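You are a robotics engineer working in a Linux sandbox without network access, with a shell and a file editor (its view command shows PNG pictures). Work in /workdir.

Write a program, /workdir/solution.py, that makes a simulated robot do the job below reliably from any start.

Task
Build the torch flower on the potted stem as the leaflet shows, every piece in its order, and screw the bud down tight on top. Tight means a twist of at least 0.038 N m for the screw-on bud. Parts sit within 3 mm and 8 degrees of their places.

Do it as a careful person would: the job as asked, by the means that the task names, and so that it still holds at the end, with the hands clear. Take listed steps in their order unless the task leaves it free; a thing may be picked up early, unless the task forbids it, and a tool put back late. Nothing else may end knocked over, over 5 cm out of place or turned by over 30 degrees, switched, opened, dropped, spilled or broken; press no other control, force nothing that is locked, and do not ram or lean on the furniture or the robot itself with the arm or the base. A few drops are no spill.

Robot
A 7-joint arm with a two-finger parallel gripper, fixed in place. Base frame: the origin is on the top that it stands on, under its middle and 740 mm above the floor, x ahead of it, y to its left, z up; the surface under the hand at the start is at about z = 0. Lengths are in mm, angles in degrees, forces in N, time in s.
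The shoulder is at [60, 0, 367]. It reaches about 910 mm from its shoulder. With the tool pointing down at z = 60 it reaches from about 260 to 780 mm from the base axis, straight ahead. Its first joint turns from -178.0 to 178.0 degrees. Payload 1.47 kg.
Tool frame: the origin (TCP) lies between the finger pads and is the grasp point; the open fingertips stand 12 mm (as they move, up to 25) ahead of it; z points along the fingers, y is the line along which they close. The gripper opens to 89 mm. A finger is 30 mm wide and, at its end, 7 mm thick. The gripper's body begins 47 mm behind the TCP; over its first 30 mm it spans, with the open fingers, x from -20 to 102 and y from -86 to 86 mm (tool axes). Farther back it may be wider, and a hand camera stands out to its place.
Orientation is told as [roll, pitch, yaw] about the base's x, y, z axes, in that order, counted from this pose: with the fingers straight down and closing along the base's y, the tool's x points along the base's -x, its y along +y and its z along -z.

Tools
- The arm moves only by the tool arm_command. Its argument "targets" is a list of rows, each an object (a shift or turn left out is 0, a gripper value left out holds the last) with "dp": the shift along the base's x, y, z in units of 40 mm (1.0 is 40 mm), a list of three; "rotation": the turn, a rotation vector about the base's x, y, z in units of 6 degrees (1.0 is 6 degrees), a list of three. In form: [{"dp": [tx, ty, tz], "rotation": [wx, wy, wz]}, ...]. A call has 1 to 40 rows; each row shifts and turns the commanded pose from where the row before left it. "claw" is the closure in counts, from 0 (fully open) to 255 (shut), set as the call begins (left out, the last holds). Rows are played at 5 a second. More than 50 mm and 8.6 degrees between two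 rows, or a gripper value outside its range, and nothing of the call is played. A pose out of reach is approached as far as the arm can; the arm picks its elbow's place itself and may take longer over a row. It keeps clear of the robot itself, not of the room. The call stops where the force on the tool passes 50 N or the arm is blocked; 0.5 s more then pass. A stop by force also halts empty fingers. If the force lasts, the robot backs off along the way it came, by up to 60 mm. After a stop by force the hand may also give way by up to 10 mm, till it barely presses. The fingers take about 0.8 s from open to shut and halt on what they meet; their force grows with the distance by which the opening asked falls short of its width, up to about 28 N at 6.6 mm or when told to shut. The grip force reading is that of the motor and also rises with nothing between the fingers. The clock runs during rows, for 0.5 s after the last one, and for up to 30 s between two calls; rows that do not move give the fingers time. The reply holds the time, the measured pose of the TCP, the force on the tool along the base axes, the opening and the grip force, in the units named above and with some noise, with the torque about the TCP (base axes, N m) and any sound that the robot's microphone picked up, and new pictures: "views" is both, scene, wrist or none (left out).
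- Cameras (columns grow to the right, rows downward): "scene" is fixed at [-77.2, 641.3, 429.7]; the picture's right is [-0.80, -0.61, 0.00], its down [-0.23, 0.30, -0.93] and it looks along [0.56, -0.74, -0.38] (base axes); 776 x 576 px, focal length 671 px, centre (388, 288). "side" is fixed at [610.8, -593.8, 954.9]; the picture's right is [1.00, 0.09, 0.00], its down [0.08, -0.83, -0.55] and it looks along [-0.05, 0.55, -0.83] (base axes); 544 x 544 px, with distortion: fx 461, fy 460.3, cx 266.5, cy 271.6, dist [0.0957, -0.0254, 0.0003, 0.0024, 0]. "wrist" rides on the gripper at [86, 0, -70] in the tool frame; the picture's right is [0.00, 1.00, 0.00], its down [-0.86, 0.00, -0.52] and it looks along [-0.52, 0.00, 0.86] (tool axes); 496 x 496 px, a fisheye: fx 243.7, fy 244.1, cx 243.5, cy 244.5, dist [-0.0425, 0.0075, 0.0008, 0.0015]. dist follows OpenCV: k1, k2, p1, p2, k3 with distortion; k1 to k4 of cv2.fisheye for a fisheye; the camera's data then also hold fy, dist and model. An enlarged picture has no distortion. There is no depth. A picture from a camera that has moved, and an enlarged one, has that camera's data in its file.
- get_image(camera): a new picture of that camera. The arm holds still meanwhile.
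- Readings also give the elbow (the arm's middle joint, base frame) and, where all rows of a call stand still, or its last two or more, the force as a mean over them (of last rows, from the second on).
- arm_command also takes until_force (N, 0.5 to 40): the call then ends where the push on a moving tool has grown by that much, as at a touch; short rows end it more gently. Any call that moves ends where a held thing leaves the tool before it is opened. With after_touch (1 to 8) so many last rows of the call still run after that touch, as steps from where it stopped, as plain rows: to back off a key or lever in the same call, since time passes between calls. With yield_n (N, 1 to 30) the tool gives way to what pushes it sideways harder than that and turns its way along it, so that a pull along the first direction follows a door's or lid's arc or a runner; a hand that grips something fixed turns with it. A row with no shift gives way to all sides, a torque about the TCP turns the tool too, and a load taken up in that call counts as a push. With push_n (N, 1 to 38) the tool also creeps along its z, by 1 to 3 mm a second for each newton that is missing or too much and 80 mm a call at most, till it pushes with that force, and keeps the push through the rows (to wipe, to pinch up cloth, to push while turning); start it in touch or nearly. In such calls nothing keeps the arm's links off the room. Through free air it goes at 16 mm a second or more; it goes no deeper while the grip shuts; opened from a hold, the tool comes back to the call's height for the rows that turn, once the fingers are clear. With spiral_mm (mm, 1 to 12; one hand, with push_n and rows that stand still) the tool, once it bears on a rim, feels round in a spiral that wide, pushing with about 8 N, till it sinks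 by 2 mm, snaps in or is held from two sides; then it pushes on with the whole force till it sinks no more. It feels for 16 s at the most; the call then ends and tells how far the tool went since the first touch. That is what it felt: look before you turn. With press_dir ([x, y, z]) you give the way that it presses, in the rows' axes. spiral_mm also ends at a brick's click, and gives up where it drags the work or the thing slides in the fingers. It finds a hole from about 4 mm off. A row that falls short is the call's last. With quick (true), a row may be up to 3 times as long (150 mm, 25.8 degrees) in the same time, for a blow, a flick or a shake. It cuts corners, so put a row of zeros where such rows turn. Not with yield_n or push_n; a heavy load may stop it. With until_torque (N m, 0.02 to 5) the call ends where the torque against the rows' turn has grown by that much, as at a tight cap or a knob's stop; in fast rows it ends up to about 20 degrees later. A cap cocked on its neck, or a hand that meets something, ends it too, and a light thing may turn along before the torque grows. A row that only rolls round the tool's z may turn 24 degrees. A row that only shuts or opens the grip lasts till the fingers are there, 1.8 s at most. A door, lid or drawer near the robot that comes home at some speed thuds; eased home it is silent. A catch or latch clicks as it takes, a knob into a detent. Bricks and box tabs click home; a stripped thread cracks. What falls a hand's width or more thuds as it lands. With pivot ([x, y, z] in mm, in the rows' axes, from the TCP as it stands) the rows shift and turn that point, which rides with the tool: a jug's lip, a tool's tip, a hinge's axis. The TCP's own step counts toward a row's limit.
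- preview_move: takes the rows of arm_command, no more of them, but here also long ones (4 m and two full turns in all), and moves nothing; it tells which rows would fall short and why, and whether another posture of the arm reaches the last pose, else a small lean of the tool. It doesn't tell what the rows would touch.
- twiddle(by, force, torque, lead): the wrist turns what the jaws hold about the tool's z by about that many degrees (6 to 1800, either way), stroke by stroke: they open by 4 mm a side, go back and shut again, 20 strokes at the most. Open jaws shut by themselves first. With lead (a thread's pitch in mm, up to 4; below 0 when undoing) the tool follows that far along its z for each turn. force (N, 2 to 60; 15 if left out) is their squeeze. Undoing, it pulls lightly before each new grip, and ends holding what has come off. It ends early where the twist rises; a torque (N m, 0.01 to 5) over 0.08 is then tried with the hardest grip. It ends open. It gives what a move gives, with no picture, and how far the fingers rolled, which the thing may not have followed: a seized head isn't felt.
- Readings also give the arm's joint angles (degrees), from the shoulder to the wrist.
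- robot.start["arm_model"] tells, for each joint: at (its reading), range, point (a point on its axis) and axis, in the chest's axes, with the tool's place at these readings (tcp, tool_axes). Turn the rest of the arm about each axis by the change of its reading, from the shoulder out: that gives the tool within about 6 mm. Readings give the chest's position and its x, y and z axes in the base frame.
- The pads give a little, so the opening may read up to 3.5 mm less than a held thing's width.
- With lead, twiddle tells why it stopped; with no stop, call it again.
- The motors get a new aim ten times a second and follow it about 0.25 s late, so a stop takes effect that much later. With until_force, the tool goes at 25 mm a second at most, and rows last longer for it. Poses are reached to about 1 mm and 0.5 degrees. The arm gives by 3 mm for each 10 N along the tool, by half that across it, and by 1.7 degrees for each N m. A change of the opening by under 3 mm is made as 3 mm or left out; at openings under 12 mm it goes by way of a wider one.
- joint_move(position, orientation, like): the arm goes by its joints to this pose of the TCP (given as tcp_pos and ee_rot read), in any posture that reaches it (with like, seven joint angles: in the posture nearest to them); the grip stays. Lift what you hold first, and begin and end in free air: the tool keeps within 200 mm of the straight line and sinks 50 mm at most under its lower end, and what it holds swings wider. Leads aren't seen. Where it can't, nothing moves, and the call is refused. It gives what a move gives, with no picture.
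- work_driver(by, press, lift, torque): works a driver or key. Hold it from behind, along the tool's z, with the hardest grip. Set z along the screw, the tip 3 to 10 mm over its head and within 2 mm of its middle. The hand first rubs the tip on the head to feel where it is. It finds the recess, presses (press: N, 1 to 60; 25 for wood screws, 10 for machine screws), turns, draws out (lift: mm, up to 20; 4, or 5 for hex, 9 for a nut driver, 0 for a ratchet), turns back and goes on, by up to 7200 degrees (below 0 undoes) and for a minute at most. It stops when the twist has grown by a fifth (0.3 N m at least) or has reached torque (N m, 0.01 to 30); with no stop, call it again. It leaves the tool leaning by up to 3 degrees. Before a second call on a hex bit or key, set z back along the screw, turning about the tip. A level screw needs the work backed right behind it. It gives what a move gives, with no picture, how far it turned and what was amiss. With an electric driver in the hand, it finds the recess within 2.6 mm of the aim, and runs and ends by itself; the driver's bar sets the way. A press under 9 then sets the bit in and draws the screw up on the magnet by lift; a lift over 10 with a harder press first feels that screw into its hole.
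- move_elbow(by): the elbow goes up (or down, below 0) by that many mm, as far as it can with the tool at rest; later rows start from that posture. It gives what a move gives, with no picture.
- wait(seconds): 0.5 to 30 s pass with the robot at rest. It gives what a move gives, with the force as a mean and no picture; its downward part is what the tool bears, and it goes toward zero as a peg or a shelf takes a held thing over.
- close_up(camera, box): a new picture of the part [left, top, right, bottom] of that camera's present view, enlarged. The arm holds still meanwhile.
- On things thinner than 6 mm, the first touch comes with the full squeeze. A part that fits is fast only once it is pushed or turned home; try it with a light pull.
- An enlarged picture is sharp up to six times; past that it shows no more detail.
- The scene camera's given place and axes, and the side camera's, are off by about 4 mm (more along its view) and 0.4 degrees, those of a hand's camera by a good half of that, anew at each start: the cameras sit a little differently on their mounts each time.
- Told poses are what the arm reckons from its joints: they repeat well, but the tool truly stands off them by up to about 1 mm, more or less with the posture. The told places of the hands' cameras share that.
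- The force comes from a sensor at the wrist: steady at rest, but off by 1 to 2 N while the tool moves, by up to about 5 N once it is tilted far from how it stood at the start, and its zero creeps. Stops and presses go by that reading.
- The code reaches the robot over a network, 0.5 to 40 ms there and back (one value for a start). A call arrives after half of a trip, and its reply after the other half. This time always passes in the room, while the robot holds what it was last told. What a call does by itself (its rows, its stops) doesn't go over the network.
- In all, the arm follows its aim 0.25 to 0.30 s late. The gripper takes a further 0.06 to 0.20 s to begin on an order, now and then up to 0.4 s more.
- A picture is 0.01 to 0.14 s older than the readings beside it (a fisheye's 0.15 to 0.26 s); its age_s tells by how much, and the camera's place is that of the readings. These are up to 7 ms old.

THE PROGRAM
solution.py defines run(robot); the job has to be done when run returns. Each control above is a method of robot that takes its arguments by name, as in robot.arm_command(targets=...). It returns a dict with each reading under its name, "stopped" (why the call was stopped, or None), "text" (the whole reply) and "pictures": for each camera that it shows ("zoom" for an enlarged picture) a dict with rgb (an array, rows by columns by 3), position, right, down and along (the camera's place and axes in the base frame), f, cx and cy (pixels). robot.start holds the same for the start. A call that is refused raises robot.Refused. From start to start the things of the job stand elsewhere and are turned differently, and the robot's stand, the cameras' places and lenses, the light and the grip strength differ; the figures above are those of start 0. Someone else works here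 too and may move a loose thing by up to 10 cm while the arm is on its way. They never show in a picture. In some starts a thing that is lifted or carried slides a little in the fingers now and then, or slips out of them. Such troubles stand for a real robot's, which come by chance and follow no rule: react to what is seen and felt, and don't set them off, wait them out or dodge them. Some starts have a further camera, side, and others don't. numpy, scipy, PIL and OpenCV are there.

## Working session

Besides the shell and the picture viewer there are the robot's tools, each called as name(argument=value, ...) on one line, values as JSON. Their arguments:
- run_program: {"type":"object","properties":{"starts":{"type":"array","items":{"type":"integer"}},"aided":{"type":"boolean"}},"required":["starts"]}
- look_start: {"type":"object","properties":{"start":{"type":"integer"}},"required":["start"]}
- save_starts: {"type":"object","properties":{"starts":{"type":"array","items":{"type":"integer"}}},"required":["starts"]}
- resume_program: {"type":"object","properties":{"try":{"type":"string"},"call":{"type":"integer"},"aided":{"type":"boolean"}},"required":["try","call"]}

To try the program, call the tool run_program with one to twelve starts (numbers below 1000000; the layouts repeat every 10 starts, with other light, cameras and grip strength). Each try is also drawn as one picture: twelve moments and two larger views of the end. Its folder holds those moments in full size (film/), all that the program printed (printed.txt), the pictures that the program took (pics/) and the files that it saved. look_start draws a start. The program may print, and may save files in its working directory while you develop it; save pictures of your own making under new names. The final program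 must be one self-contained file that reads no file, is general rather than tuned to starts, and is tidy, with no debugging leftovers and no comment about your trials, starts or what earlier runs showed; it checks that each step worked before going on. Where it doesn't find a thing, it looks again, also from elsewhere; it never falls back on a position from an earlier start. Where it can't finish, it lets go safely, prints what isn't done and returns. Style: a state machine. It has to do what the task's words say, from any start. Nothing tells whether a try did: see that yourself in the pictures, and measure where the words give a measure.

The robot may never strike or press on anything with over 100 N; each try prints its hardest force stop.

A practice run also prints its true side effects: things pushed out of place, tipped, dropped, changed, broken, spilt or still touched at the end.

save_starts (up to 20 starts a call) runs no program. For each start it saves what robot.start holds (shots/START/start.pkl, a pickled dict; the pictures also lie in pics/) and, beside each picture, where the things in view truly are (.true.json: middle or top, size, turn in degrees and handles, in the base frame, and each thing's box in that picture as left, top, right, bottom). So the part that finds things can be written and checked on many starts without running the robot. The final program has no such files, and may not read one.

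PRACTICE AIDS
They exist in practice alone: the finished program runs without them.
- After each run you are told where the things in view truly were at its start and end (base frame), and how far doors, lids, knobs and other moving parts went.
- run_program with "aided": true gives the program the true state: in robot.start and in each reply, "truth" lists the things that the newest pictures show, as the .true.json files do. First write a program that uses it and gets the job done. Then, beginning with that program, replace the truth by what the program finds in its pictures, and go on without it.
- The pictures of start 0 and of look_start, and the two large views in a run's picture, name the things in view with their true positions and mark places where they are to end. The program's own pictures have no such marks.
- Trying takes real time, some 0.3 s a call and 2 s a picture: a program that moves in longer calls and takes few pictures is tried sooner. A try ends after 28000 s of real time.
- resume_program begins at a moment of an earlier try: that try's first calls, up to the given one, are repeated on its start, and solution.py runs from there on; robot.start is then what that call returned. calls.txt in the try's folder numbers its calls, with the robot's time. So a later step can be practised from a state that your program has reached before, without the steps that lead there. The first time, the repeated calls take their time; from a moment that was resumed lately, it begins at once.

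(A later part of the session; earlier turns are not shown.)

```bash
cd /workdir && cat src/f_robot.py src/g_job.py | head -c 29000
```

```text
# ---------------------------------------------------------------------------------------------
# Moving and looking.
# ---------------------------------------------------------------------------------------------

class Slipped(Exception):
    """What the hand held is no longer in it."""


class Blocked(Exception):
    """The tool did not get to where it was sent."""


class Hand:
    """The robot's controls, in terms of poses of the tool."""

    def __init__(self, robot):
        self.robot, self.reading, self.arm = robot, robot.start, Arm(robot.start)
        self.lens, self.bias, self.held_width = Lens(), np.zeros(3), None
        self.fisheye = self.view(robot.start["pictures"]["wrist"])
        self.aim, self.level = self.tool, CARRY_LEVEL

    @property
    def tool(self):
        axes = Rotation.from_euler("xyz", self.reading["ee_rot"], degrees=True).as_matrix()
        return pose(self.reading["tcp_pos"] + self.bias, axes @ FINGERS_DOWN)

    @property
    def joints(self):
        return np.radians(self.reading["joint angles"])

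    @property
    def opening(self):
        return self.reading["grip_width"]

    @property
    def twist(self):
        return self.reading["torque"][2]

    @property
    def wrist(self):
        return self.reading["joint angles"][6]

    @property
    def back(self):
        """The heading of the hand's back, while its fingers point down."""
        return heading(self.tool @ pose(axes=FINGERS_DOWN))

    def command(self, control, course, **arguments):
        """Runs a control that should lead along a course of poses; tells whether it did."""
        reply = getattr(self.robot, control)(**arguments)
        self.reading = {**self.reading, **reply}
        tool = self.tool
        if reply["stopped"]:
            course = np.concatenate([between(p, q, np.linspace(0, 1, 30))
                                     for p, q in zip([self.aim, *course], course)])
            course = [course[(distance(course, tool) + angle_between(course, tool)).argmin()]]
        near = distance(course[-1], tool) < 6 and angle_between(course[-1], tool) < 3
        self.aim = course[-1] if near else tool
        if self.held_width and (self.opening < 0.5 * self.held_width or "left" in str(reply["stopped"])):
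            self.held_width, self.aim = None, tool
            raise Slipped
        return near and not reply["stopped"]

    def follow(self, legs, rest=0, **arguments):
        """Goes straight through legs of (pose, mm per row); tells whether it got to the end."""
        rows, aims = [], [self.aim]
        for target, step in legs:
            shift = target[:3, 3] - aims[-1][:3, 3]
            spin = np.degrees(rotation_vector(target[:3, :3] @ aims[-1][:3, :3].T))
            count = max(1, math.ceil(max(norm(shift) / step, norm(spin) / 7)))
            rows += [{"dp": (shift / count / 40).tolist(), "rotation": (spin / count / 6).tolist()}] * count
            aims += list(between(aims[-1], target, np.arange(1, count + 1) / count))
        rows, aims = rows + [{}] * rest, aims[1:] + aims[-1:] * rest
        return all(self.command("arm_command", aims[i:i + 40], targets=rows[i:i + 40], **arguments)
                   for i in range(0, len(rows), 40))

    def move(self, *targets, step=35, rest=0):
        if not self.follow([(target, step) for target in targets], rest):
            raise Blocked

    def feel(self, legs, force=4.0):
        """Follows legs till something pushes back; tells whether something did."""
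        return not self.follow(legs, until_force=force)

    def pause(self):
        self.command("wait", [self.aim], seconds=0.5)

    def steady_twist(self):
        twists = [self.twist]
        for _ in range(3):
            self.pause()
            twists.append(self.twist)
        return np.mean(twists)

    def open(self, opening):
        self.held_width = None
        claw = round(float(np.clip(255 * (1 - opening / WIDEST), 0, 255)))
        self.command("arm_command", [self.aim], targets=[{}], claw=claw)

    def let_go(self, opening):
        self.open(opening)
        self.follow([(backed_off(self.aim), 12)])

    def grip(self, width, gently=False):
        """Closes the fingers; tells whether they hold something about that wide."""
        asked = width - 6.5 if gently else 0
        self.open(asked)
        if max(width - 8, asked + 1.2) < self.opening < width + 3:
            self.held_width = self.opening
        return self.held_width is not None

    def roll(self, degrees, step, torque=None):
        """Turns about the tool's z, following the thread if it holds; tells whether it got round."""
        count = math.ceil(abs(degrees) / step)
        turns = degrees * np.arange(1, count + 1) / count
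        lead = THREAD_PITCH / 360 * bool(self.held_width)
        row = {"dp": [0, 0, -lead * turns[0] / 40], "rotation": [0, 0, -turns[0] / 6]}
        return self.command("arm_command", raised(self.aim @ turn(UP, turns), -lead * turns),
                            targets=[row] * count, **({"until_torque": torque} if torque else {}))

    def rise(self, points):
        """Lifts these points of the hand, and of what it holds, over the plant."""
        high = aloft(self.aim, points, self.level)
        if distance(high, self.aim) > 3:
            self.move(high)

    def travel(self, target, like, room, load=np.zeros((0, 3))):
        """Goes up, across over the plant and down to a pose, with the arm's posture near like."""
        points = np.concatenate([hand_skin(self.opening)[::2], load])
        high = aloft(target, points, self.level)
        self.rise(points)
        last, reached = self.arm.solve(high, like)
        if not reached:
            raise Blocked
        for joints in self.stages(self.joints, last, points, room, 3):
            self.swing(joints)
        self.move(high, target, rest=1)

    def stages(self, first, last, points, room, depth):
        """Postures on the way from first to last, so close that the tool keeps to a free course."""
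        path = np.linspace(first, last, 15)
        tools = self.arm.forward(path)[0]
        places = tools[:, :3, 3]
        plain = (norm(places - np.linspace(places[0], places[-1], 15)).max() < 120
                 and places[:, 2].min() > places[[0, -1], 2].min() - 15
                 and places[:, 2].max() < places[[0, -1], 2].max() + 25
                 and room.gap(carry(tools[2:-2], points), room.wide).min() > 8
                 and room.clears_arm(self.arm, path[2:-2]).all())
        if plain or not depth:
            return [last]
        outward = (places[7] - BASE) * (1, 1, 0)
        radius = np.clip(norm((places[[0, -1]] - BASE)[:, :2]).mean(), 390, 470)
        joints = self.arm.bent_to(path[7], BASE + radius * unit(outward) + places[[0, -1], 2].mean() * UP)
        joints = self.arm.bent_to(joints, aloft(self.arm.forward(joints)[0], points, self.level)[:3, 3])
        return (self.stages(first, joints, points, room, depth - 1)
                + self.stages(joints, last, points, room, depth - 1))

    def swing(self, joints):
        """Goes to a posture by the joints, or else along the course that these would take."""
        target = self.arm.forward(joints)[0]
        axes = target[:3, :3] @ FINGERS_DOWN
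        yaw = math.degrees(math.atan2(axes[1, 0], axes[0, 0]))
        rest = turn(UP, -yaw)[:3, :3] @ axes
        orientation = np.degrees(np.arctan2(-rest[[1, 2], [2, 0]], rest[[1, 0], [1, 0]])).tolist() + [yaw]
        try:
            there = self.command("joint_move", [target], position=(target[:3, 3] - self.bias).tolist(),
                                 orientation=orientation, like=np.degrees(joints).tolist())
        except self.robot.Refused:
            count = 2 + int(np.abs(joints - self.joints).max() / 0.1)
            course = self.arm.forward(np.linspace(self.joints, joints, count)[1:])[0]
            there = self.follow([(tool, 45) for tool in course])
        if not there:
            raise Blocked

    def view(self, picture):
        seat = pose(picture["position"], squared_up([picture[k] for k in ("right", "down", "along")]))
        tool = seat @ inverse(CAMERA)
        self.bias = tool[:3, 3] - self.reading["tcp_pos"]
        return View(picture, tool, self.opening, self.lens)

    def look(self):
        reply = self.robot.get_image(camera="wrist")
        self.reading = {**self.reading, **reply}
        return self.view(reply["pictures"]["wrist"])

    def look_at(self, point, radius):
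        """An enlarged picture of the ball of that radius about a point."""
        wide = self.fisheye
        wide.tool = self.tool
        half = np.clip(1.1 * wide.focal[0] * math.asin(min(radius / norm(point - wide.eye), 0.9)), 21, 150)
        middle = np.clip(wide.project(point), half + 1, wide.size - half - 1)
        corner = np.round(middle - half).astype(int)
        reply = self.robot.close_up(camera="wrist", box=[*corner.tolist(), *(corner + int(2 * half)).tolist()])
        self.reading = {**self.reading, **reply}
        return self.view(reply["pictures"]["zoom"])


# ---------------------------------------------------------------------------------------------
# The job, as a state machine.
# ---------------------------------------------------------------------------------------------

State = enum.Enum("State", "SURVEY CHOOSE SEARCH REACH PICK CARRY THREAD RELEASE INSPECT ADJUST "
                           "SET_DOWN SCREW REGRIP STROKE TIGHTEN RECOVER FINISH GIVE_UP END")

MOST_PLANS, MOST_SURVEYS, MOST_PROBES, MOST_STROKES = 12, 7, 12, 36
YAW_TOLERANCE, HEIGHT_TOLERANCE = 4.0, 2.5
BUD_ENTRY, BUD_GRIP, BUD_OPENING = 5.0, 276.0, 36.0
FREE_RUN, WRIST_TRAVEL = 6 * 360 - 35.0, 115.0  # the turn before the bud begins to bear; the stroke
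BEARING_TWIST, TIGHT_TWIST, MOST_TWIST = 0.025, 0.065, 0.09


def azimuth(point):
    return math.degrees(math.atan2(point[1] - BASE[1], point[0] - BASE[0]))


def station(bearing, radius, lean, height=316.0):
    """A pose from which the hand camera looks down on the table."""
    return pose(BASE) @ turn(UP, bearing) @ pose((radius, 0, height)) @ tool_axes(180, lean)


def upright_fit(spread, rise=0.01):
    """The spread for a thing that stands upright."""
    return 0.01, 0.01, 0.01, spread, spread, rise


class Feeler:
    """Where the stem may be, as seen from where it was thought to be, while a bore feels for it."""

    SLIDES, ENTERS = 0.6, 1.8

    def __init__(self, least_known):
        self.places = lattice(np.arange(-4.5, 4.6, 0.3), np.arange(-4.5, 4.6, 0.3), [0])
        along = self.places @ least_known
        spread = norm(self.places) ** 2 - 0.6 * along ** 2
        self.belief = (1 + spread / 0.5) ** -2.5

    def likeliest(self, radius):
        near = above(-norm(self.places[:, None] - self.places), -radius, 0.8)
        return self.places[(near @ self.belief).argmax()]

    def stopped(self, offset, entered):
        """Takes note of a try that met the stem's tip, or entered and caught on its side."""
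        off = norm(self.places[:, :2] - offset[:2])
        missed = above(off, self.ENTERS, 1.0)
        self.belief *= 0.02 + (above(off, self.SLIDES, 0.7) * (1 - missed) if entered else missed)


def upright(where):
    """A nearly upright pose without its tilt."""
    return placed(turn(UP, heading(where)), where[:3, 3])


class Job:
    def __init__(self, robot):
        self.hand = Hand(robot)
        self.fixed = np.zeros((2 * Ground.COUNT,) * 2, np.float32)
        self.pot, self.loose, self.stack, self.facing = None, [], [], 0.0
        self.plan = self.chosen = self.held = self.on_stem = self.last_seen = self.fault = None
        self.tried, self.plans_made, self.surveys, self.adjustments = [], 0, 0, 0
        self.strokes, self.turned, self.unloaded, self.tight = 0, 0.0, 0.0, False

    def run(self, state=State.SURVEY):
        while state is not State.END:
            try:
                state = getattr(self, state.name.lower())()
            except Slipped:
                state = self.after_slip()
            except (Blocked, self.hand.robot.Refused):
                state = State.END if state in (State.FINISH, State.GIVE_UP) else State.RECOVER

    # What is known -------------------------------------------------------------------------

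    @property
    def kind(self):
        return LEAFLET[len(self.stack)][0]

    @property
    def level(self):
        return SOIL + sum(kind.rise for kind, _ in LEAFLET[:len(self.stack)])

    def plant(self, stem=True):
        if self.pot is None:
            return []
        own = [Thing(POT, self.pot)]
        if stem:
            own += [Thing(STEM, self.pot)] + [self.on_stem] * bool(self.on_stem)
        return own + [Thing(thing.kind, self.pot @ thing.pose) for thing in self.stack]

    def room(self, without=None, stem=True):
        return Room(self.fixed, self.plant(stem) + [t for t in self.loose if t is not without])

    def seats(self):
        """Every pose on the stem that is right for the piece in turn; the bow sets the facing."""
        kind, yaw = LEAFLET[len(self.stack)]
        level = STEM_TOP - BUD_ENTRY if kind is BUD else self.level
        return raised(self.pot, level) @ turn(UP, self.facing + yaw) @ spins(MOSS if kind is BOW else kind)

    def nearest_seat(self, where):
        seats = self.seats()
        if len(seats) > 9:
            return placed(upright(where), seats[0, :3, 3])
        return seats[angle_between(seats, where).argmin()]

    def go(self, target, like=None):
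        if like is None:
            like = self.hand.arm.postures(target[None])[0][0]
        if self.hand.held_width:
            self.hand.travel(target, like, self.room(), carry(self.held, self.kind.points[::9]))
        else:
            self.hand.travel(target, like, self.room())

    def next_piece(self, placed_thing):
        self.stack.append(Thing(placed_thing.kind, inverse(self.pot) @ placed_thing.pose))
        self.on_stem, self.last_seen, self.tried, self.plans_made, self.adjustments = None, None, [], 0, 0
        return State.CHOOSE

    # Finding things ------------------------------------------------------------------------

    def scan(self, stations, around=None):
        """Wide pictures from the stations, and enlarged ones of what looks like parts."""
        wide, tiles = [], []
        self.hand.open(0)
        for target in stations:
            try:
                self.go(target)
            except Blocked:
                continue
            wide.append(self.hand.look())
            if self.pot is None:
                self.hand.lens.learn_cast(wide)
            known = self.plant() + self.loose
            tiles += [self.hand.look_at(*tile) for tile in worth_enlarging(wide[-1], known, around)]
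        return wide, tiles

    def missing(self):
        kinds = [kind for kind, _ in LEAFLET[len(self.stack):]]
        for thing in self.loose:
            kinds.remove(thing.kind)
        return sorted(kinds, key=lambda kind: -kind.extent)

    def take_stock(self, views, around=None):
        for kind in self.missing():
            found = find_part(kind, views, self.plant() + self.loose, around)
            if found:
                self.loose.append(found)

    def survey(self):
        """Looks over the whole table for the pot, the parts and what is in the way."""
        self.surveys += 1
        if self.surveys > MOST_SURVEYS:
            return self.fail("the pot or a part was not found")
        side = 1 if self.surveys % 2 else -1
        outer = [station(side * b, 412, 28) for b in np.arange(105, -106, -35) - 9 * (self.surveys // 2 % 2)]
        inner = [station(side * b, 360, -8) for b in np.arange(-88, 89, 35) + 7 * (self.surveys % 3 - 1)]
        known, self.pot = self.pot, self.pot if self.stack else None
        wide, tiles = self.scan(outer + inner)
        ground = Ground(wide)
        fits = [Fit(POT, guess, closest(tiles + wide, guess[:3, 3] + 30 * UP)[:8], 6, upright_fit(10))
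                for guess in ground.pots()]
        best = max(fits, key=lambda fit: fit.match)
        self.pot = known
        if best.match > 0.3:
            self.pot = pose((*best.pose[:2, 3], 0))
        if self.pot is None:
            return State.SURVEY
        if not self.hand.lens.calibrated:
            self.calibrate([(POT, view) for view in closest(tiles, best.middle)[:8]])
        self.take_stock(tiles)
        self.fixed = Room.fixtures(ground, self.plant() + self.loose)
        return State.CHOOSE

    def calibrate(self, sightings):
        """Looks at the stem and the pot from three sides, to learn where the camera sits."""
        self.hand.open(WIDEST)
        tip = self.pot[:3, 3] + STEM_TOP * UP
        for side in (60, 180, 300):
            self.go(placed(tool_axes(azimuth(tip) + side, 0), tip + 45 * UP))
            sightings += [(STEM, self.hand.look_at(tip - 6 * UP, 14)),
                          (POT, self.hand.look_at(self.pot[:3, 3] + SOIL * UP, 55))]
        self.pot = calibrate(self.hand.lens, self.pot, sightings)

    def search(self):
        """Looks from nearby for a part that is not where it was, and then everywhere."""
        around, self.last_seen = self.last_seen, None
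        if around is None:
            return State.SURVEY
        radius = norm((around - BASE)[:2])
        reach = np.clip(radius, 340, 520)
        lean = np.clip(24 + (radius - reach) / 12, 8, 40)
        stations = [station(azimuth(around) + side, reach, lean, 290) for side in (-16, 0, 16)]
        self.take_stock(self.scan(stations, around)[1], around)
        return State.CHOOSE

    def lose(self, thing):
        self.loose, self.last_seen = [t for t in self.loose if t is not thing], thing.middle
        return State.SEARCH

    # Taking a part -------------------------------------------------------------------------

    def choose(self):
        """Plans the grasp of the piece that is next on the leaflet."""
        self.plans_made += 1
        if self.plans_made > MOST_PLANS:
            return self.fail("it could not be put on the stem")
        things = [thing for thing in self.loose if thing.kind is self.kind]
        if not things:
            return State.SEARCH
        plans = [(Planner(self.hand.arm, self.seats(), self.room(thing), self.room(thing, False),
                          self.tried, False).best(thing), thing) for thing in things]
        self.plan, self.chosen = min(plans, key=lambda p: p[0].cost if p[0] else math.inf)
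        if not self.plan:
            self.plan = plan_aside(self.hand.arm, self.room(self.chosen), self.chosen, self.tried)
        return State.REACH if self.plan else self.lose(self.chosen)

    def reach(self):
        """Goes near the part and makes sure that it still lies as planned."""
        plan = self.plan
        self.tried.append(plan.pick)
        self.hand.open(plan.jaws.opening)
        self.go(backed_off(plan.pick), plan.over_pick)
        self.tried.pop()
        view = self.hand.look_at(plan.thing.middle, self.kind.extent + 12)
        others = [thing for thing in self.loose if thing is not self.chosen]
        fit = Fit(self.kind, plan.thing.pose, [view], 4, (2, 2, 3, 2, 2, 0.5), others)
        shift, angle = misfit(self.kind, plan.thing.pose, fit.pose)
        if fit.match < 0.4 or shift > 3.5 or angle > 8:
            return self.lose(self.chosen)
        plan.pick = shifted(plan.pick, fit.middle - plan.thing.middle)
        plan.thing = fit
        return State.PICK

    def take(self, plan):
        """Feels its way onto the part and grips it; leaves it be if that does not go as planned."""
        hand = self.hand
        hand.move(backed_off(plan.pick))
        hand.feel([(plan.pick @ pose((0, 0, -9)), 5), (raised(plan.pick, -0.6), 1.5)])
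        if distance(hand.tool, plan.pick) < 3.5 and hand.grip(plan.jaws.width, self.kind.soft):
            self.held = inverse(hand.tool) @ plan.thing.pose
            self.held[1, 3] -= carry(self.held, self.kind.middle[None])[0, 1]
            return True
        self.tried.append(plan.pick)
        hand.let_go(plan.jaws.opening)
        return False

    def pick(self):
        hand, plan = self.hand, self.plan
        if not self.take(plan):
            return self.lose(self.chosen)
        self.loose.remove(self.chosen)
        self.tried.append(plan.pick)
        lifted = raised(hand.tool, 14)
        if hand.feel([(lifted, 4)], 12):
            return State.SET_DOWN
        if under_plate(np.concatenate([plan.thing.points, carry(lifted, plan.jaws.skin)])):
            hand.move(backed_off(lifted), step=15)
        if plan.to_stem:
            return State.CARRY
        plan.thing = Thing(self.kind, plan.home @ self.held)
        plan.pick, plan.over_pick = plan.home, plan.over_home
        return State.SET_DOWN

    def set_down(self):
        """Lays the part back where it came from, or where the arm stands if it cannot get there."""
        hand, plan = self.hand, self.plan
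        if distance(hand.tool, plan.pick) > 30:
            with contextlib.suppress(Blocked):
                self.go(raised(backed_off(plan.pick), 25), plan.over_pick)
                hand.feel([(raised(plan.pick, 25), 5)])
        part = Thing(self.kind, hand.aim @ self.held)
        hand.feel([(raised(hand.aim, plan.thing.points[:, 2].min() - part.points[:, 2].min()), 2)])
        part = Thing(self.kind, hand.tool @ self.held)
        hand.let_go(plan.jaws.opening)
        return self.lose(part)

    # Putting it on the stem ----------------------------------------------------------------

    def see_held(self):
        """Measures how the part lies between the fingers; tells whether it was made out."""
        kind = self.kind.squeezed(self.held[1, :3], self.hand.opening)
        view = self.hand.look_at(Thing(kind, self.hand.tool @ self.held).middle, kind.extent + 14)
        about = pose((0, 0, tip_reach(self.hand.opening) - 4))
        best = Fit(kind, view.tool @ self.held, [view], 3, (2, 4, 6, 0.8, 1, 0.8), frame=view.tool)
        enough = best.match + 0.15
        for swung, slid in itertools.product((0, 14, -14, 30, -30), (0, 6, 12)):
            if best.match > 0.85:
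                break
            guess = pose((0, 0, slid)) @ about @ turn(EY, swung) @ inverse(about) @ self.held
            fit = Fit(kind, view.tool @ guess, [view], 4, (2, 6, 6, 2.5, 1, 2.5), frame=view.tool)
            best = fit if fit.match > max(enough, best.match) else best
        self.held = inverse(view.tool) @ best.pose
        return best.match > 0.4

    def home(self):
        """The tool's pose that has the held part on its seat."""
        return self.nearest_seat(self.plan.home @ self.held) @ inverse(self.held)

    def beside(self, tool, side):
        """A pose over the stem, just so far off that neither hand nor part hides the stem's top."""
        load, eye = carry(self.held, self.kind.points[::3]), CAMERA[:3, 3]
        shaft = self.pot[:3, 3] + lattice([-4, 4], [-4, 4], STEM_TOP - np.arange(0, 26, 5))
        offsets = lattice(side * np.arange(90 if self.kind is SLEEVE else 30, 110, 6), np.arange(-120, 121, 15))
        offsets = offsets[norm(offsets).argsort()] @ [tool[:3, 1], np.cross(tool[:3, 1], UP)]
        poses = shifted(aloft(tool, np.concatenate([self.plan.jaws.skin, load])), offsets)
        joints, reached = self.hand.arm.solve(poses, self.plan.over_home)
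        for there in poses[reached & (self.hand.arm.strain(joints) < 3)]:
            seen = carry(inverse(there), shaft)
            if not (behind_hand(seen, self.hand.opening).any()
                    or (unit(seen - eye) @ unit(load - eye).T).max() > 0.9995):
                return there
        return poses[0]

    def carry(self):
        """Brings the part over the stem, and measures both as they stand."""
        hand = self.hand
        tip = self.pot[:3, 3] + (STEM_TOP - 10) * UP
        self.go(self.beside(self.plan.home, 1), self.plan.over_home)
        views = [hand.look_at(tip, 20)]
        if not self.see_held() or angle_between(self.home(), self.plan.home) > 40:
            return State.SET_DOWN
        hand.move(self.beside(self.home(), -1), rest=1)
        views.append(hand.look_at(tip, 20))
        stem = Fit(stem_above(max(self.level + 2, 210)), self.pot, views, 5, upright_fit(4, 0.5))
        if stem.match < 0.5:
            self.set_down()
            return State.SURVEY
        self.pot = pose((*stem.pose[:2, 3], 0))
        return State.THREAD

    def thread(self):
        """Feels for the stem with the bore, then slides the part down as far as the hand can go."""
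        hand, is_bud = self.hand, self.kind is BUD
        feeler = Feeler(unit(hand.tool[:3, 0] * (1, 1, 0)))
        seat_level, clear, entered = self.seats()[0, 2, 3], STEM_TOP + 5, False
        for _ in range(MOST_PROBES):
            line = shifted(self.home(), feeler.likeliest(Feeler.ENTERS if is_bud else Feeler.SLIDES))
            lowest = max(0, STEM_TOP - self.level - stem_room(self.held, hand.opening),
                         0.5 - self.room(stem=False).hand_gap(line[None], self.plan.jaws.skin)[0])
            ready = raised(line, clear - seat_level)
            past = raised(line, -2 if is_bud else np.clip(seat_level + lowest - STEM_TOP, -17, -6)
                          + STEM_TOP - seat_level)
            hand.move(raised(ready, max(0, hand.aim[2, 3] - ready[2, 3])), ready, rest=not entered)
            caught = hand.feel([(past, 1.6)], 3.5)
            base = (hand.tool @ self.held)[:3, 3]
            entered = base[2] < STEM_TOP - 3.4
            if not caught or (entered and is_bud):
                break
            feeler.stopped(base - self.pot[:3, 3], entered)
            clear = base[2] + 2.5 if entered else STEM_TOP + 5
            hand.move(raised(hand.aim, clear - base[2]), rest=not entered)
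            if not entered and not self.see_held():
                return State.SET_DOWN
        if not entered:
            return State.SET_DOWN
        self.on_stem = Thing(self.kind, self.home() @ self.held)
        if not caught and not is_bud:
            end = raised(line, min(lowest, hand.aim[2, 3] - line[2, 3]))
            hand.feel([(raised(end, min(5, hand.aim[2, 3] - end[2, 3])), 5), (end, 1.2)], 5)
        return State.RELEASE

    def release(self):
        self.last_seen = self.hand.tool[:3, 3]
        self.on_stem = Thing(self.kind, self.nearest_seat(self.hand.tool @ self.held))
        self.hand.let_go(self.plan.jaws.opening)
        return State.INSPECT

    def see_on_stem(self):
        """The piece in turn as it sits on the stem, or None if it is not there."""
        kind, seat, hand = self.kind, self.on_stem.pose, self.hand
        hand.level = CARRY_LEVEL + 35 * (kind is BUD)
        hand.rise(hand_skin(hand.opening))
        hand.open(WIDEST)
        views = []
        over = station(azimuth(seat[:3, 3]), norm((seat[:3, 3] - BASE)[:2]) - 25, 15, 290)
        over = raised(over, hand.level - CARRY_LEVEL)
        self.go(shifted(over, 55 * over[:3, 1]))
        views.append(hand.look_at(self.on_stem.middle, kind.extent + 14))
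        hand.move(shifted(over, -55 * over[:3, 1]), rest=1)
        views.append(hand.look_at(self.on_stem.middle, kind.extent + 14))
        period = 360 / kind.folds if kind.folds else 1
        yaws = sorted(np.arange(-period / 2, period / 2, 12) + period / 2 % 12, key=abs) if kind.folds else [0]
        best = None
        for rise, yaw in itertools.product((0, 7), yaws):
            fit = Fit(kind, raised(seat, rise) @ turn(UP, yaw), views, 4, (3, 3, 12, 0.8, 0.8, 3))
            best = max(best or fit, fit, key=lambda fit: fit.match)
            if best.match > 0.8:
                break
        return best if best.match > 0.5 else None

    def inspect(self):
        """Checks that the piece is on the stem, down on the one before and rightly turned."""
        found = self.on_stem = self.see_on_stem()
        if found is None:
            self.hand.level = CARRY_LEVEL
            return State.SEARCH
        seat = self.nearest_seat(found.pose)
        if self.kind is BUD:
            return State.FINISH if self.tight and found.pose[2, 3] < self.level + 3 else State.SCREW
        wrong = (abs(wrap(heading(found.pose) - heading(seat))) > YAW_TOLERANCE
                 or found.pose[2, 3] - seat[2, 3] > HEIGHT_TOLERANCE)
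        if wrong and self.adjustments < 3:
            return State.ADJUST
        if self.kind is BOW:
            self.facing = heading(seat)
        return self.next_piece(Thing(self.kind, placed(upright(found.pose), seat[:3, 3])))

    def adjust(self):
        """Takes the piece again where it sits, and turns it or presses it to its place."""
        hand, seat = self.hand, self.nearest_seat(self.on_stem.pose)
        self.adjustments += 1
        rise = self.on_stem.pose[2, 3] - seat[2, 3]
        thing = Thing(self.kind, placed(upright(self.on_stem.pose),
                                        seat[:3, 3] + rise * (rise > HEIGHT_TOLE
```

```bash
cd /workdir && cat src/f_robot.py src/g_job.py | tail -c +29001; cat dev/t34.py; cat dev/mk.sh; cat dev/dbg.py
```

```text
RANCE) * UP))
        room = self.room(stem=False)
        plan = Planner(hand.arm, seat[None], room, room, self.tried, True).best(thing)
        if plan is None:
            self.adjustments = math.inf
            return State.INSPECT
        self.plan = plan
        hand.open(plan.jaws.opening)
        self.go(backed_off(plan.pick), plan.over_pick)
        if not self.take(plan):
            return State.INSPECT
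        hand.pause()
        self.see_held()
        error = wrap(heading(seat) - heading(hand.tool @ self.held))
        axis = pose((hand.tool @ self.held)[:3, 3])
        turned = axis @ turn(UP, np.linspace(0, error, 2 + int(abs(error) / 3))) @ inverse(axis) @ hand.aim
        hand.feel([(tool, 3) for tool in turned]
                  + [(raised(turned[-1], seat[2, 3] - thing.pose[2, 3]), 2)], 6)
        self.see_held()
        return State.RELEASE

    # The bud, and the end ------------------------------------------------------------------

    def screw(self):
        """Brings the open hand down over the bud, with the wrist wound back."""
        hand, axis = self.hand, self.pot[:3, 3]
        grip = placed(tool_axes(azimuth(axis) + WRIST_TRAVEL - 180, 0), axis + BUD_GRIP * UP)
        self.tight, self.strokes = False, self.strokes + 1
        if self.strokes > MOST_STROKES:
            return self.fail("it did not come tight")
        hand.open(BUD_OPENING)
        self.go(raised(grip, 45))
        return State.INSPECT if hand.feel([(grip, 5)], 3) else State.REGRIP

    def regrip(self):
        """Takes the bud anew, centred on it by sight so that the pot stays flat on the table."""
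        hand = self.hand
        self.strokes += 1
        hand.open(BUD_OPENING)
        views = [hand.look_at(self.on_stem.middle, 42)]
        if hand.wrist > WRIST_TRAVEL - 35:
            hand.roll(-WRIST_TRAVEL - hand.wrist, 20)
            views.append(hand.look_at(self.on_stem.middle, 42))
        bud = Fit(BUD, upright(self.on_stem.pose), views, 4, upright_fit(3, 0.5))
        if bud.match < 0.5 or self.strokes > MOST_STROKES:
            return State.INSPECT
        self.on_stem, self.pot, hand.aim = bud, placed(self.pot, (*bud.pose[:2, 3], 0)), hand.tool
        hand.move(placed(tool_axes(hand.back, 0), self.pot[:3, 3] + BUD_GRIP * UP), rest=1)
        self.unloaded = hand.steady_twist()
        if not hand.grip(2 * BUD.grips[0][0]):
            hand.open(BUD_OPENING)
            return State.INSPECT
        return State.STROKE if self.turned < FREE_RUN - 10 else State.TIGHTEN

    def stroke(self):
        """Runs the bud down the thread, as far as the wrist goes or till it begins to bear."""
        hand, start = self.hand, self.hand.back
        free = hand.roll(min(WRIST_TRAVEL - hand.wrist, FREE_RUN - self.turned), 7, 0.04)
        self.turned += (start - hand.back + 10) % 360 - 10
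        return State.REGRIP if free else State.TIGHTEN

    def tighten(self):
        """Presses the pot on the table and turns on by small steps, measuring the twist at each."""
        hand, start, twists = self.hand, self.hand.back, [0.0, 0.0]
        hand.move(raised(hand.aim, -1.4))
        for _ in range(7):
            hand.roll(2 if max(twists) > BEARING_TWIST else 4, 1)
            twists.append(hand.twist - self.unloaded)
            if np.mean(twists[-3:]) > TIGHT_TWIST or twists[-1] > MOST_TWIST:
                self.tight = True
                hand.let_go(BUD_OPENING)
                return State.INSPECT
        self.turned += wrap(start - hand.back)
        return State.REGRIP

    def after_slip(self):
        """A part that left the fingers over the stem may be on it; else it has to be found."""
        self.last_seen = (self.hand.tool @ self.held)[:3, 3]
        return State.RELEASE if norm(self.last_seen[:2] - self.pot[:2, 3]) < 15 else State.SEARCH

    def recover(self):
        """After a move that did not get through: lets go of what is held, and goes on from there."""
        self.plans_made += 1
        if self.plans_made > MOST_PLANS:
            return self.fail("the arm could not get there")
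        if self.hand.held_width:
            return State.RELEASE if self.on_stem else State.SET_DOWN
        self.hand.follow([(raised(backed_off(self.hand.tool), 20), 10)])
        if self.on_stem:
            return State.INSPECT
        return State.SURVEY if self.pot is None else State.CHOOSE

    def fail(self, fault):
        self.fault = fault
        return State.GIVE_UP

    def give_up(self):
        names = ", ".join(kind.name for kind, _ in LEAFLET[len(self.stack):])
        print(f"Not done: {names}. Stopped at the {self.kind.name}: {self.fault}.")
        if self.hand.held_width:
            self.set_down()
        return State.FINISH

    def finish(self):
        """Takes the open hand up and away."""
        self.hand.rise(hand_skin(self.hand.opening))
        self.hand.open(WIDEST)
        return State.END


def run(robot):
    Job(robot).run()
# offline: thaw a snapshot and plan.  usage: run nstack [occurrence]
exec(open('/workdir/dev/lib.py').read())
import os; os.chdir('/tmp'); exec(open('/workdir/dev/dbg.py').read()); LOG=sys.stdout; T0=time.time()
d=sorted(glob.glob(f'/workdir/runs/{sys.argv[1]}*'))[-1]
class R: n=0
for n in sys.argv[2].split(','):
    S=[s for s in pickle.load(open(d+'/snaps.pkl','rb')) if s[1]=='choose' and s[2]==int(n)]
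    job=J[0]=thaw(S[int(sys.argv[3]) if len(sys.argv)>3 else 0][3],R()); job.hand.robot=Spy.__new__(Spy); job.hand.robot.n=0; job.plan=None
    print(job.choose())
#!/bin/bash
cat /workdir/src/[a-z]_*.py "$@" > /workdir/solution.py


# ======================= development logging =======================
import resource, pickle, time, traceback, io, zlib, base64
np.set_printoptions(precision=1, suppress=True, linewidth=200)
LOG = open('log.txt', 'w'); FITS = []; VIEWS = []; TRUTH = {}; J = [None]
def say(*a):
    print(*a, file=LOG, flush=True)
def f1(x): return np.round(np.asarray(x, float), 1).tolist()
class Spy:
    def __init__(s, robot): s.r = robot; s.start = robot.start; s.Refused = robot.Refused; s.n = 0
    def __getattr__(s, name):
        def call(**k):
            short = {a: (len(b) if a == 'targets' else f1(b) if isinstance(b, list) else b) for a, b in k.items() if a not in ('orientation', 'camera', 'box')}
            try: r = getattr(s.r, name)(**k)
            except s.Refused as e:
                say('   !REFUSED', name, short, e); raise
            s.n += 1
            if r.get('truth'): TRUTH['now'] = r['truth']
            if name not in ('get_image', 'close_up'):
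                extra = [l for l in r['text'].split('\n') if l and not l.startswith(('time', 'tcp_pos', 'ee_rot', 'force', 'torque', 'grip_w', 'grasp_f', 'joint a', 'elbow', 'chest', 'joints allow', 'mean force'))]
                say(f"   c{s.n} {r['time']:.0f}s {name[:5]}", short, r['tcp_pos'], 'F', r['force'], 'T', r['torque'][2], 'w', r['grip_width'], np.round(r['joint angles']).astype(int).tolist(), *(['!', r['stopped']] if r['stopped'] else []), *extra)
            return r
        return call
_view = Hand.view
def view(self, picture):
    v = _view(self, picture); v.id = len(VIEWS); v.truth = TRUTH.get('now')
    VIEWS.append(dict(pic={**picture, 'rgb': cv2.imencode('.png', picture['rgb'])[1]}, tool=v.tool, opening=v.opening, truth=v.truth, state=J[0] and J[0].state_name))
    return v
Hand.view = view
def true_err(t, truth):
    c = [u for u in truth or [] if u['name'] == t.kind.name or (t.kind.name in ('stem', 'pot') and 'pot' in u['name'])]
    if not c: return ''
    u = min(c, key=lambda u: norm(u['centre'] - t.middle)); e = t.middle - u['centre']
    if t.kind.name in ('stem', 'pot'): return f"err{f1(e[:2])}"
    ti = tilt(t.pose); y = heading(t.pose)
    return f"err{f1(e)} tilt {ti:.1f}/{u['tilt']} " + (f"yawerr {wrap(y - u['yaw'], 360 / t.kind.folds):.1f}" if t.kind.folds and ti < 20 else '')
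_fit = Fit.__init__
def fit(self, kind, guess, views, reach, spread=(15, 15, 15, 10, 10, 10), others=(), frame=np.eye(4)):
    _fit(self, kind, guess, views, reach, spread, others, frame)
    st = J[0].state_name
    FITS.append(dict(state=st, n=len(J[0].stack), kind=kind.name, guess=guess, pose=self.pose, views=[v.id for v in views], match=self.match, reach=reach, spread=spread, frame=frame, others=[(o.kind.name, o.pose) for o in others]))
    if st not in ('survey', 'search'):
        say(f'  fit#{len(FITS) - 1} {kind.name} {self.match:.2f} moved {f1(self.middle - Thing(kind, guess).middle)} {angle_between(guess, self.pose):.1f}deg', true_err(self, views[-1].truth))
Fit.__init__ = fit
_find = find_part
def find_part(kind, views, others, around=None):
    t0 = time.time(); f = _find(kind, views, others, around)
    truth = sum([v.truth or [] for v in views], [])
    say('  found', kind.name, *((f'{f.match:.2f}', f1(f.middle), true_err(f, truth)) if f else ('NONE',)), f'{time.time() - t0:.1f}s')
    return f
SEQ = []; SNAPS = []
ALLKINDS = {k.name: k for k in [*(k for k, _ in LEAFLET), POT, STEM]}
def freeze(job):
    class P(pickle.Pickler):
        def persistent_id(s, o):
            if isinstance(o, Kind): return ('kind', o.name)
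            if isinstance(o, Spy): return ('robot',)
            if isinstance(o, State): return ('state', o.name)
            if isinstance(o, Grasps): return next(('grasps', k.name, i) for k in (job.plan.thing.kind,) for i, g in enumerate(grasps_of(k)) if g is o)
        def reducer_override(s, o):
            if isinstance(o, type) and o.__module__ == Job.__module__: return (eval, (f'__import__("builtins").CLS["{o.__name__}"]',))
            return NotImplemented
    h = job.hand; keep = h.reading, h.fisheye.rgb, h.fisheye.maps
    h.reading = {k: v for k, v in h.reading.items() if k not in ('pictures', 'truth')}; h.fisheye.rgb = None; h.fisheye.maps = {}
    b = io.BytesIO(); P(b).dump(job); h.reading, h.fisheye.rgb, h.fisheye.maps = keep
    return zlib.compress(b.getvalue(), 1)
def thaw(data, robot):
    import builtins; builtins.CLS = globals()
    class U(pickle.Unpickler):
        def persistent_load(s, p): return robot if p[0] == 'robot' else ALLKINDS[p[1]] if p[0] == 'kind' else State[p[1]] if p[0] == 'state' else grasps_of(ALLKINDS[p[1]])[min(p[2], len(ALLKINDS[p[1]].grips) - 1)]
    return U(io.BytesIO(zlib.decompress(data))).load()
def wrap_state(name):
    inner = getattr(Job, name)
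    def outer(self):
        if len(self.stack) >= globals().get('STOP_AT', 99): return State.END
        self.state_name = name; say(f'{name.upper()} {len(self.stack)} {self.kind.name if len(self.stack) < 14 else ""} real {time.time() - T0:.0f}s'); SEQ.append((len(self.stack), name))
        if name in ('choose', 'adjust', 'screw', 'search', 'thread', 'carry', 'survey'): SNAPS.append((self.hand.robot.n, name, len(self.stack), freeze(self)))
        try: r = inner(self)
        except Exception as e:
            say('  !EXC', repr(e)); SEQ.append((len(self.stack), type(e).__name__.upper())); raise
        if name == 'choose' and self.plan and not self.plan.to_stem: say('  ASIDE', self.plan.cost, self.plan.jaws.width, f1(self.plan.pick[:3, 3]), f1(self.plan.home[:3, 3]))
        elif name in ('choose', 'adjust') and self.plan and r is not State.SEARCH and self.plan.to_stem:
            p = self.plan; i = np.argmin(np.abs(p.jaws.poses - inverse(p.thing.pose) @ p.pick).sum((1, 2)))
            say(f'  plan cost {p.cost:.1f} lean {p.jaws.leans[i]} wtilt {180 - tilt(p.pick):.0f} contact {p.jaws.contact[i]:.1f} drop {max(0, STEM_TOP - self.level - p.jaws.stem_room[i]):.0f} brush {p.jaws.brushes[i]:.1f} width {p.jaws.width} pick {f1(p.pick[:3, 3])}')
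        if name in ('stroke', 'tighten', 'regrip'):
            T = {u['name']: u for u in TRUTH.get('now', [])}; b, p = T.get('screw-on bud'), T.get('weighted stem pot')
            say(f'  turned {self.turned:.0f} zero {self.unloaded:.3f} z {self.on_stem.pose[2, 3]:.1f}', *(['pot', f1(p['centre'][:2]), p['yaw'], 'rel', (b['yaw'] - p['yaw']) % 360] if b and p and name == 'regrip' else []))
        if name == 'survey': say('  lens', f1(self.hand.lens.seat[:3, 3]), self.hand.lens.cast.round(2).tolist(), 'pot', self.pot is not None and f1(self.pot[:2, 3]))
        return r
    setattr(Job, name, outer)
for s in State:
    if s.name != 'END': wrap_state(s.name.lower())
Job.state_name = 'start'
def run(robot):
    global T0
    T0 = time.time(); first = State.SURVEY
    if 'RESUME' in globals():
        spy = Spy(robot); spy.n = RESUME[0]; job = J[0] = thaw(base64.b64decode(RESUME[2]), spy); first = State[RESUME[1].upper()]
        for k, v in globals().get('DEFAULTS', {}).items(): job.__dict__.setdefault(k, v)
    else: job = J[0] = Job(Spy(robot))
    try:
        first = globals().get('prepare', lambda job: None)(job) or first
        job.run(first)
    except Exception:
        traceback.print_exc(); say(traceback.format_exc())
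    usual = ['choose', 'reach', 'pick', 'carry', 'thread', 'release', 'inspect']
    print('; '.join(f"{n}:" + ' '.join(q) for n in range(15) for q in [[s for k, s in SEQ if k == n]] if q and q != usual))
    say('RSS', resource.getrusage(0).ru_maxrss // 1024, 'cpu', round(time.process_time()), 'real', round(time.time() - T0))
    say('STACK', [(t.kind.name, round(float(wrap(heading(t.pose) - job.facing - y, 360 / t.kind.folds)), 1)) for t, (_, y) in zip(job.stack, LEAFLET) if t.kind.folds])
    pickle.dump(SNAPS, open('snaps.pkl', 'wb'))
    pickle.dump(dict(views=VIEWS, fits=FITS, seat=job.hand.lens.seat, cast=job.hand.lens.cast, pot=job.pot, facing=job.facing, fixed=cv2.imencode('.png', job.fixed.astype(np.uint16))[1],
                     loose=[(t.kind.name, t.pose) for t in job.loose], stack=[(t.kind.name, t.pose) for t in job.stack], arm={k: robot.start.get(k) for k in ('arm_model', 'chest position')}), open('log.pkl', 'wb'))
```

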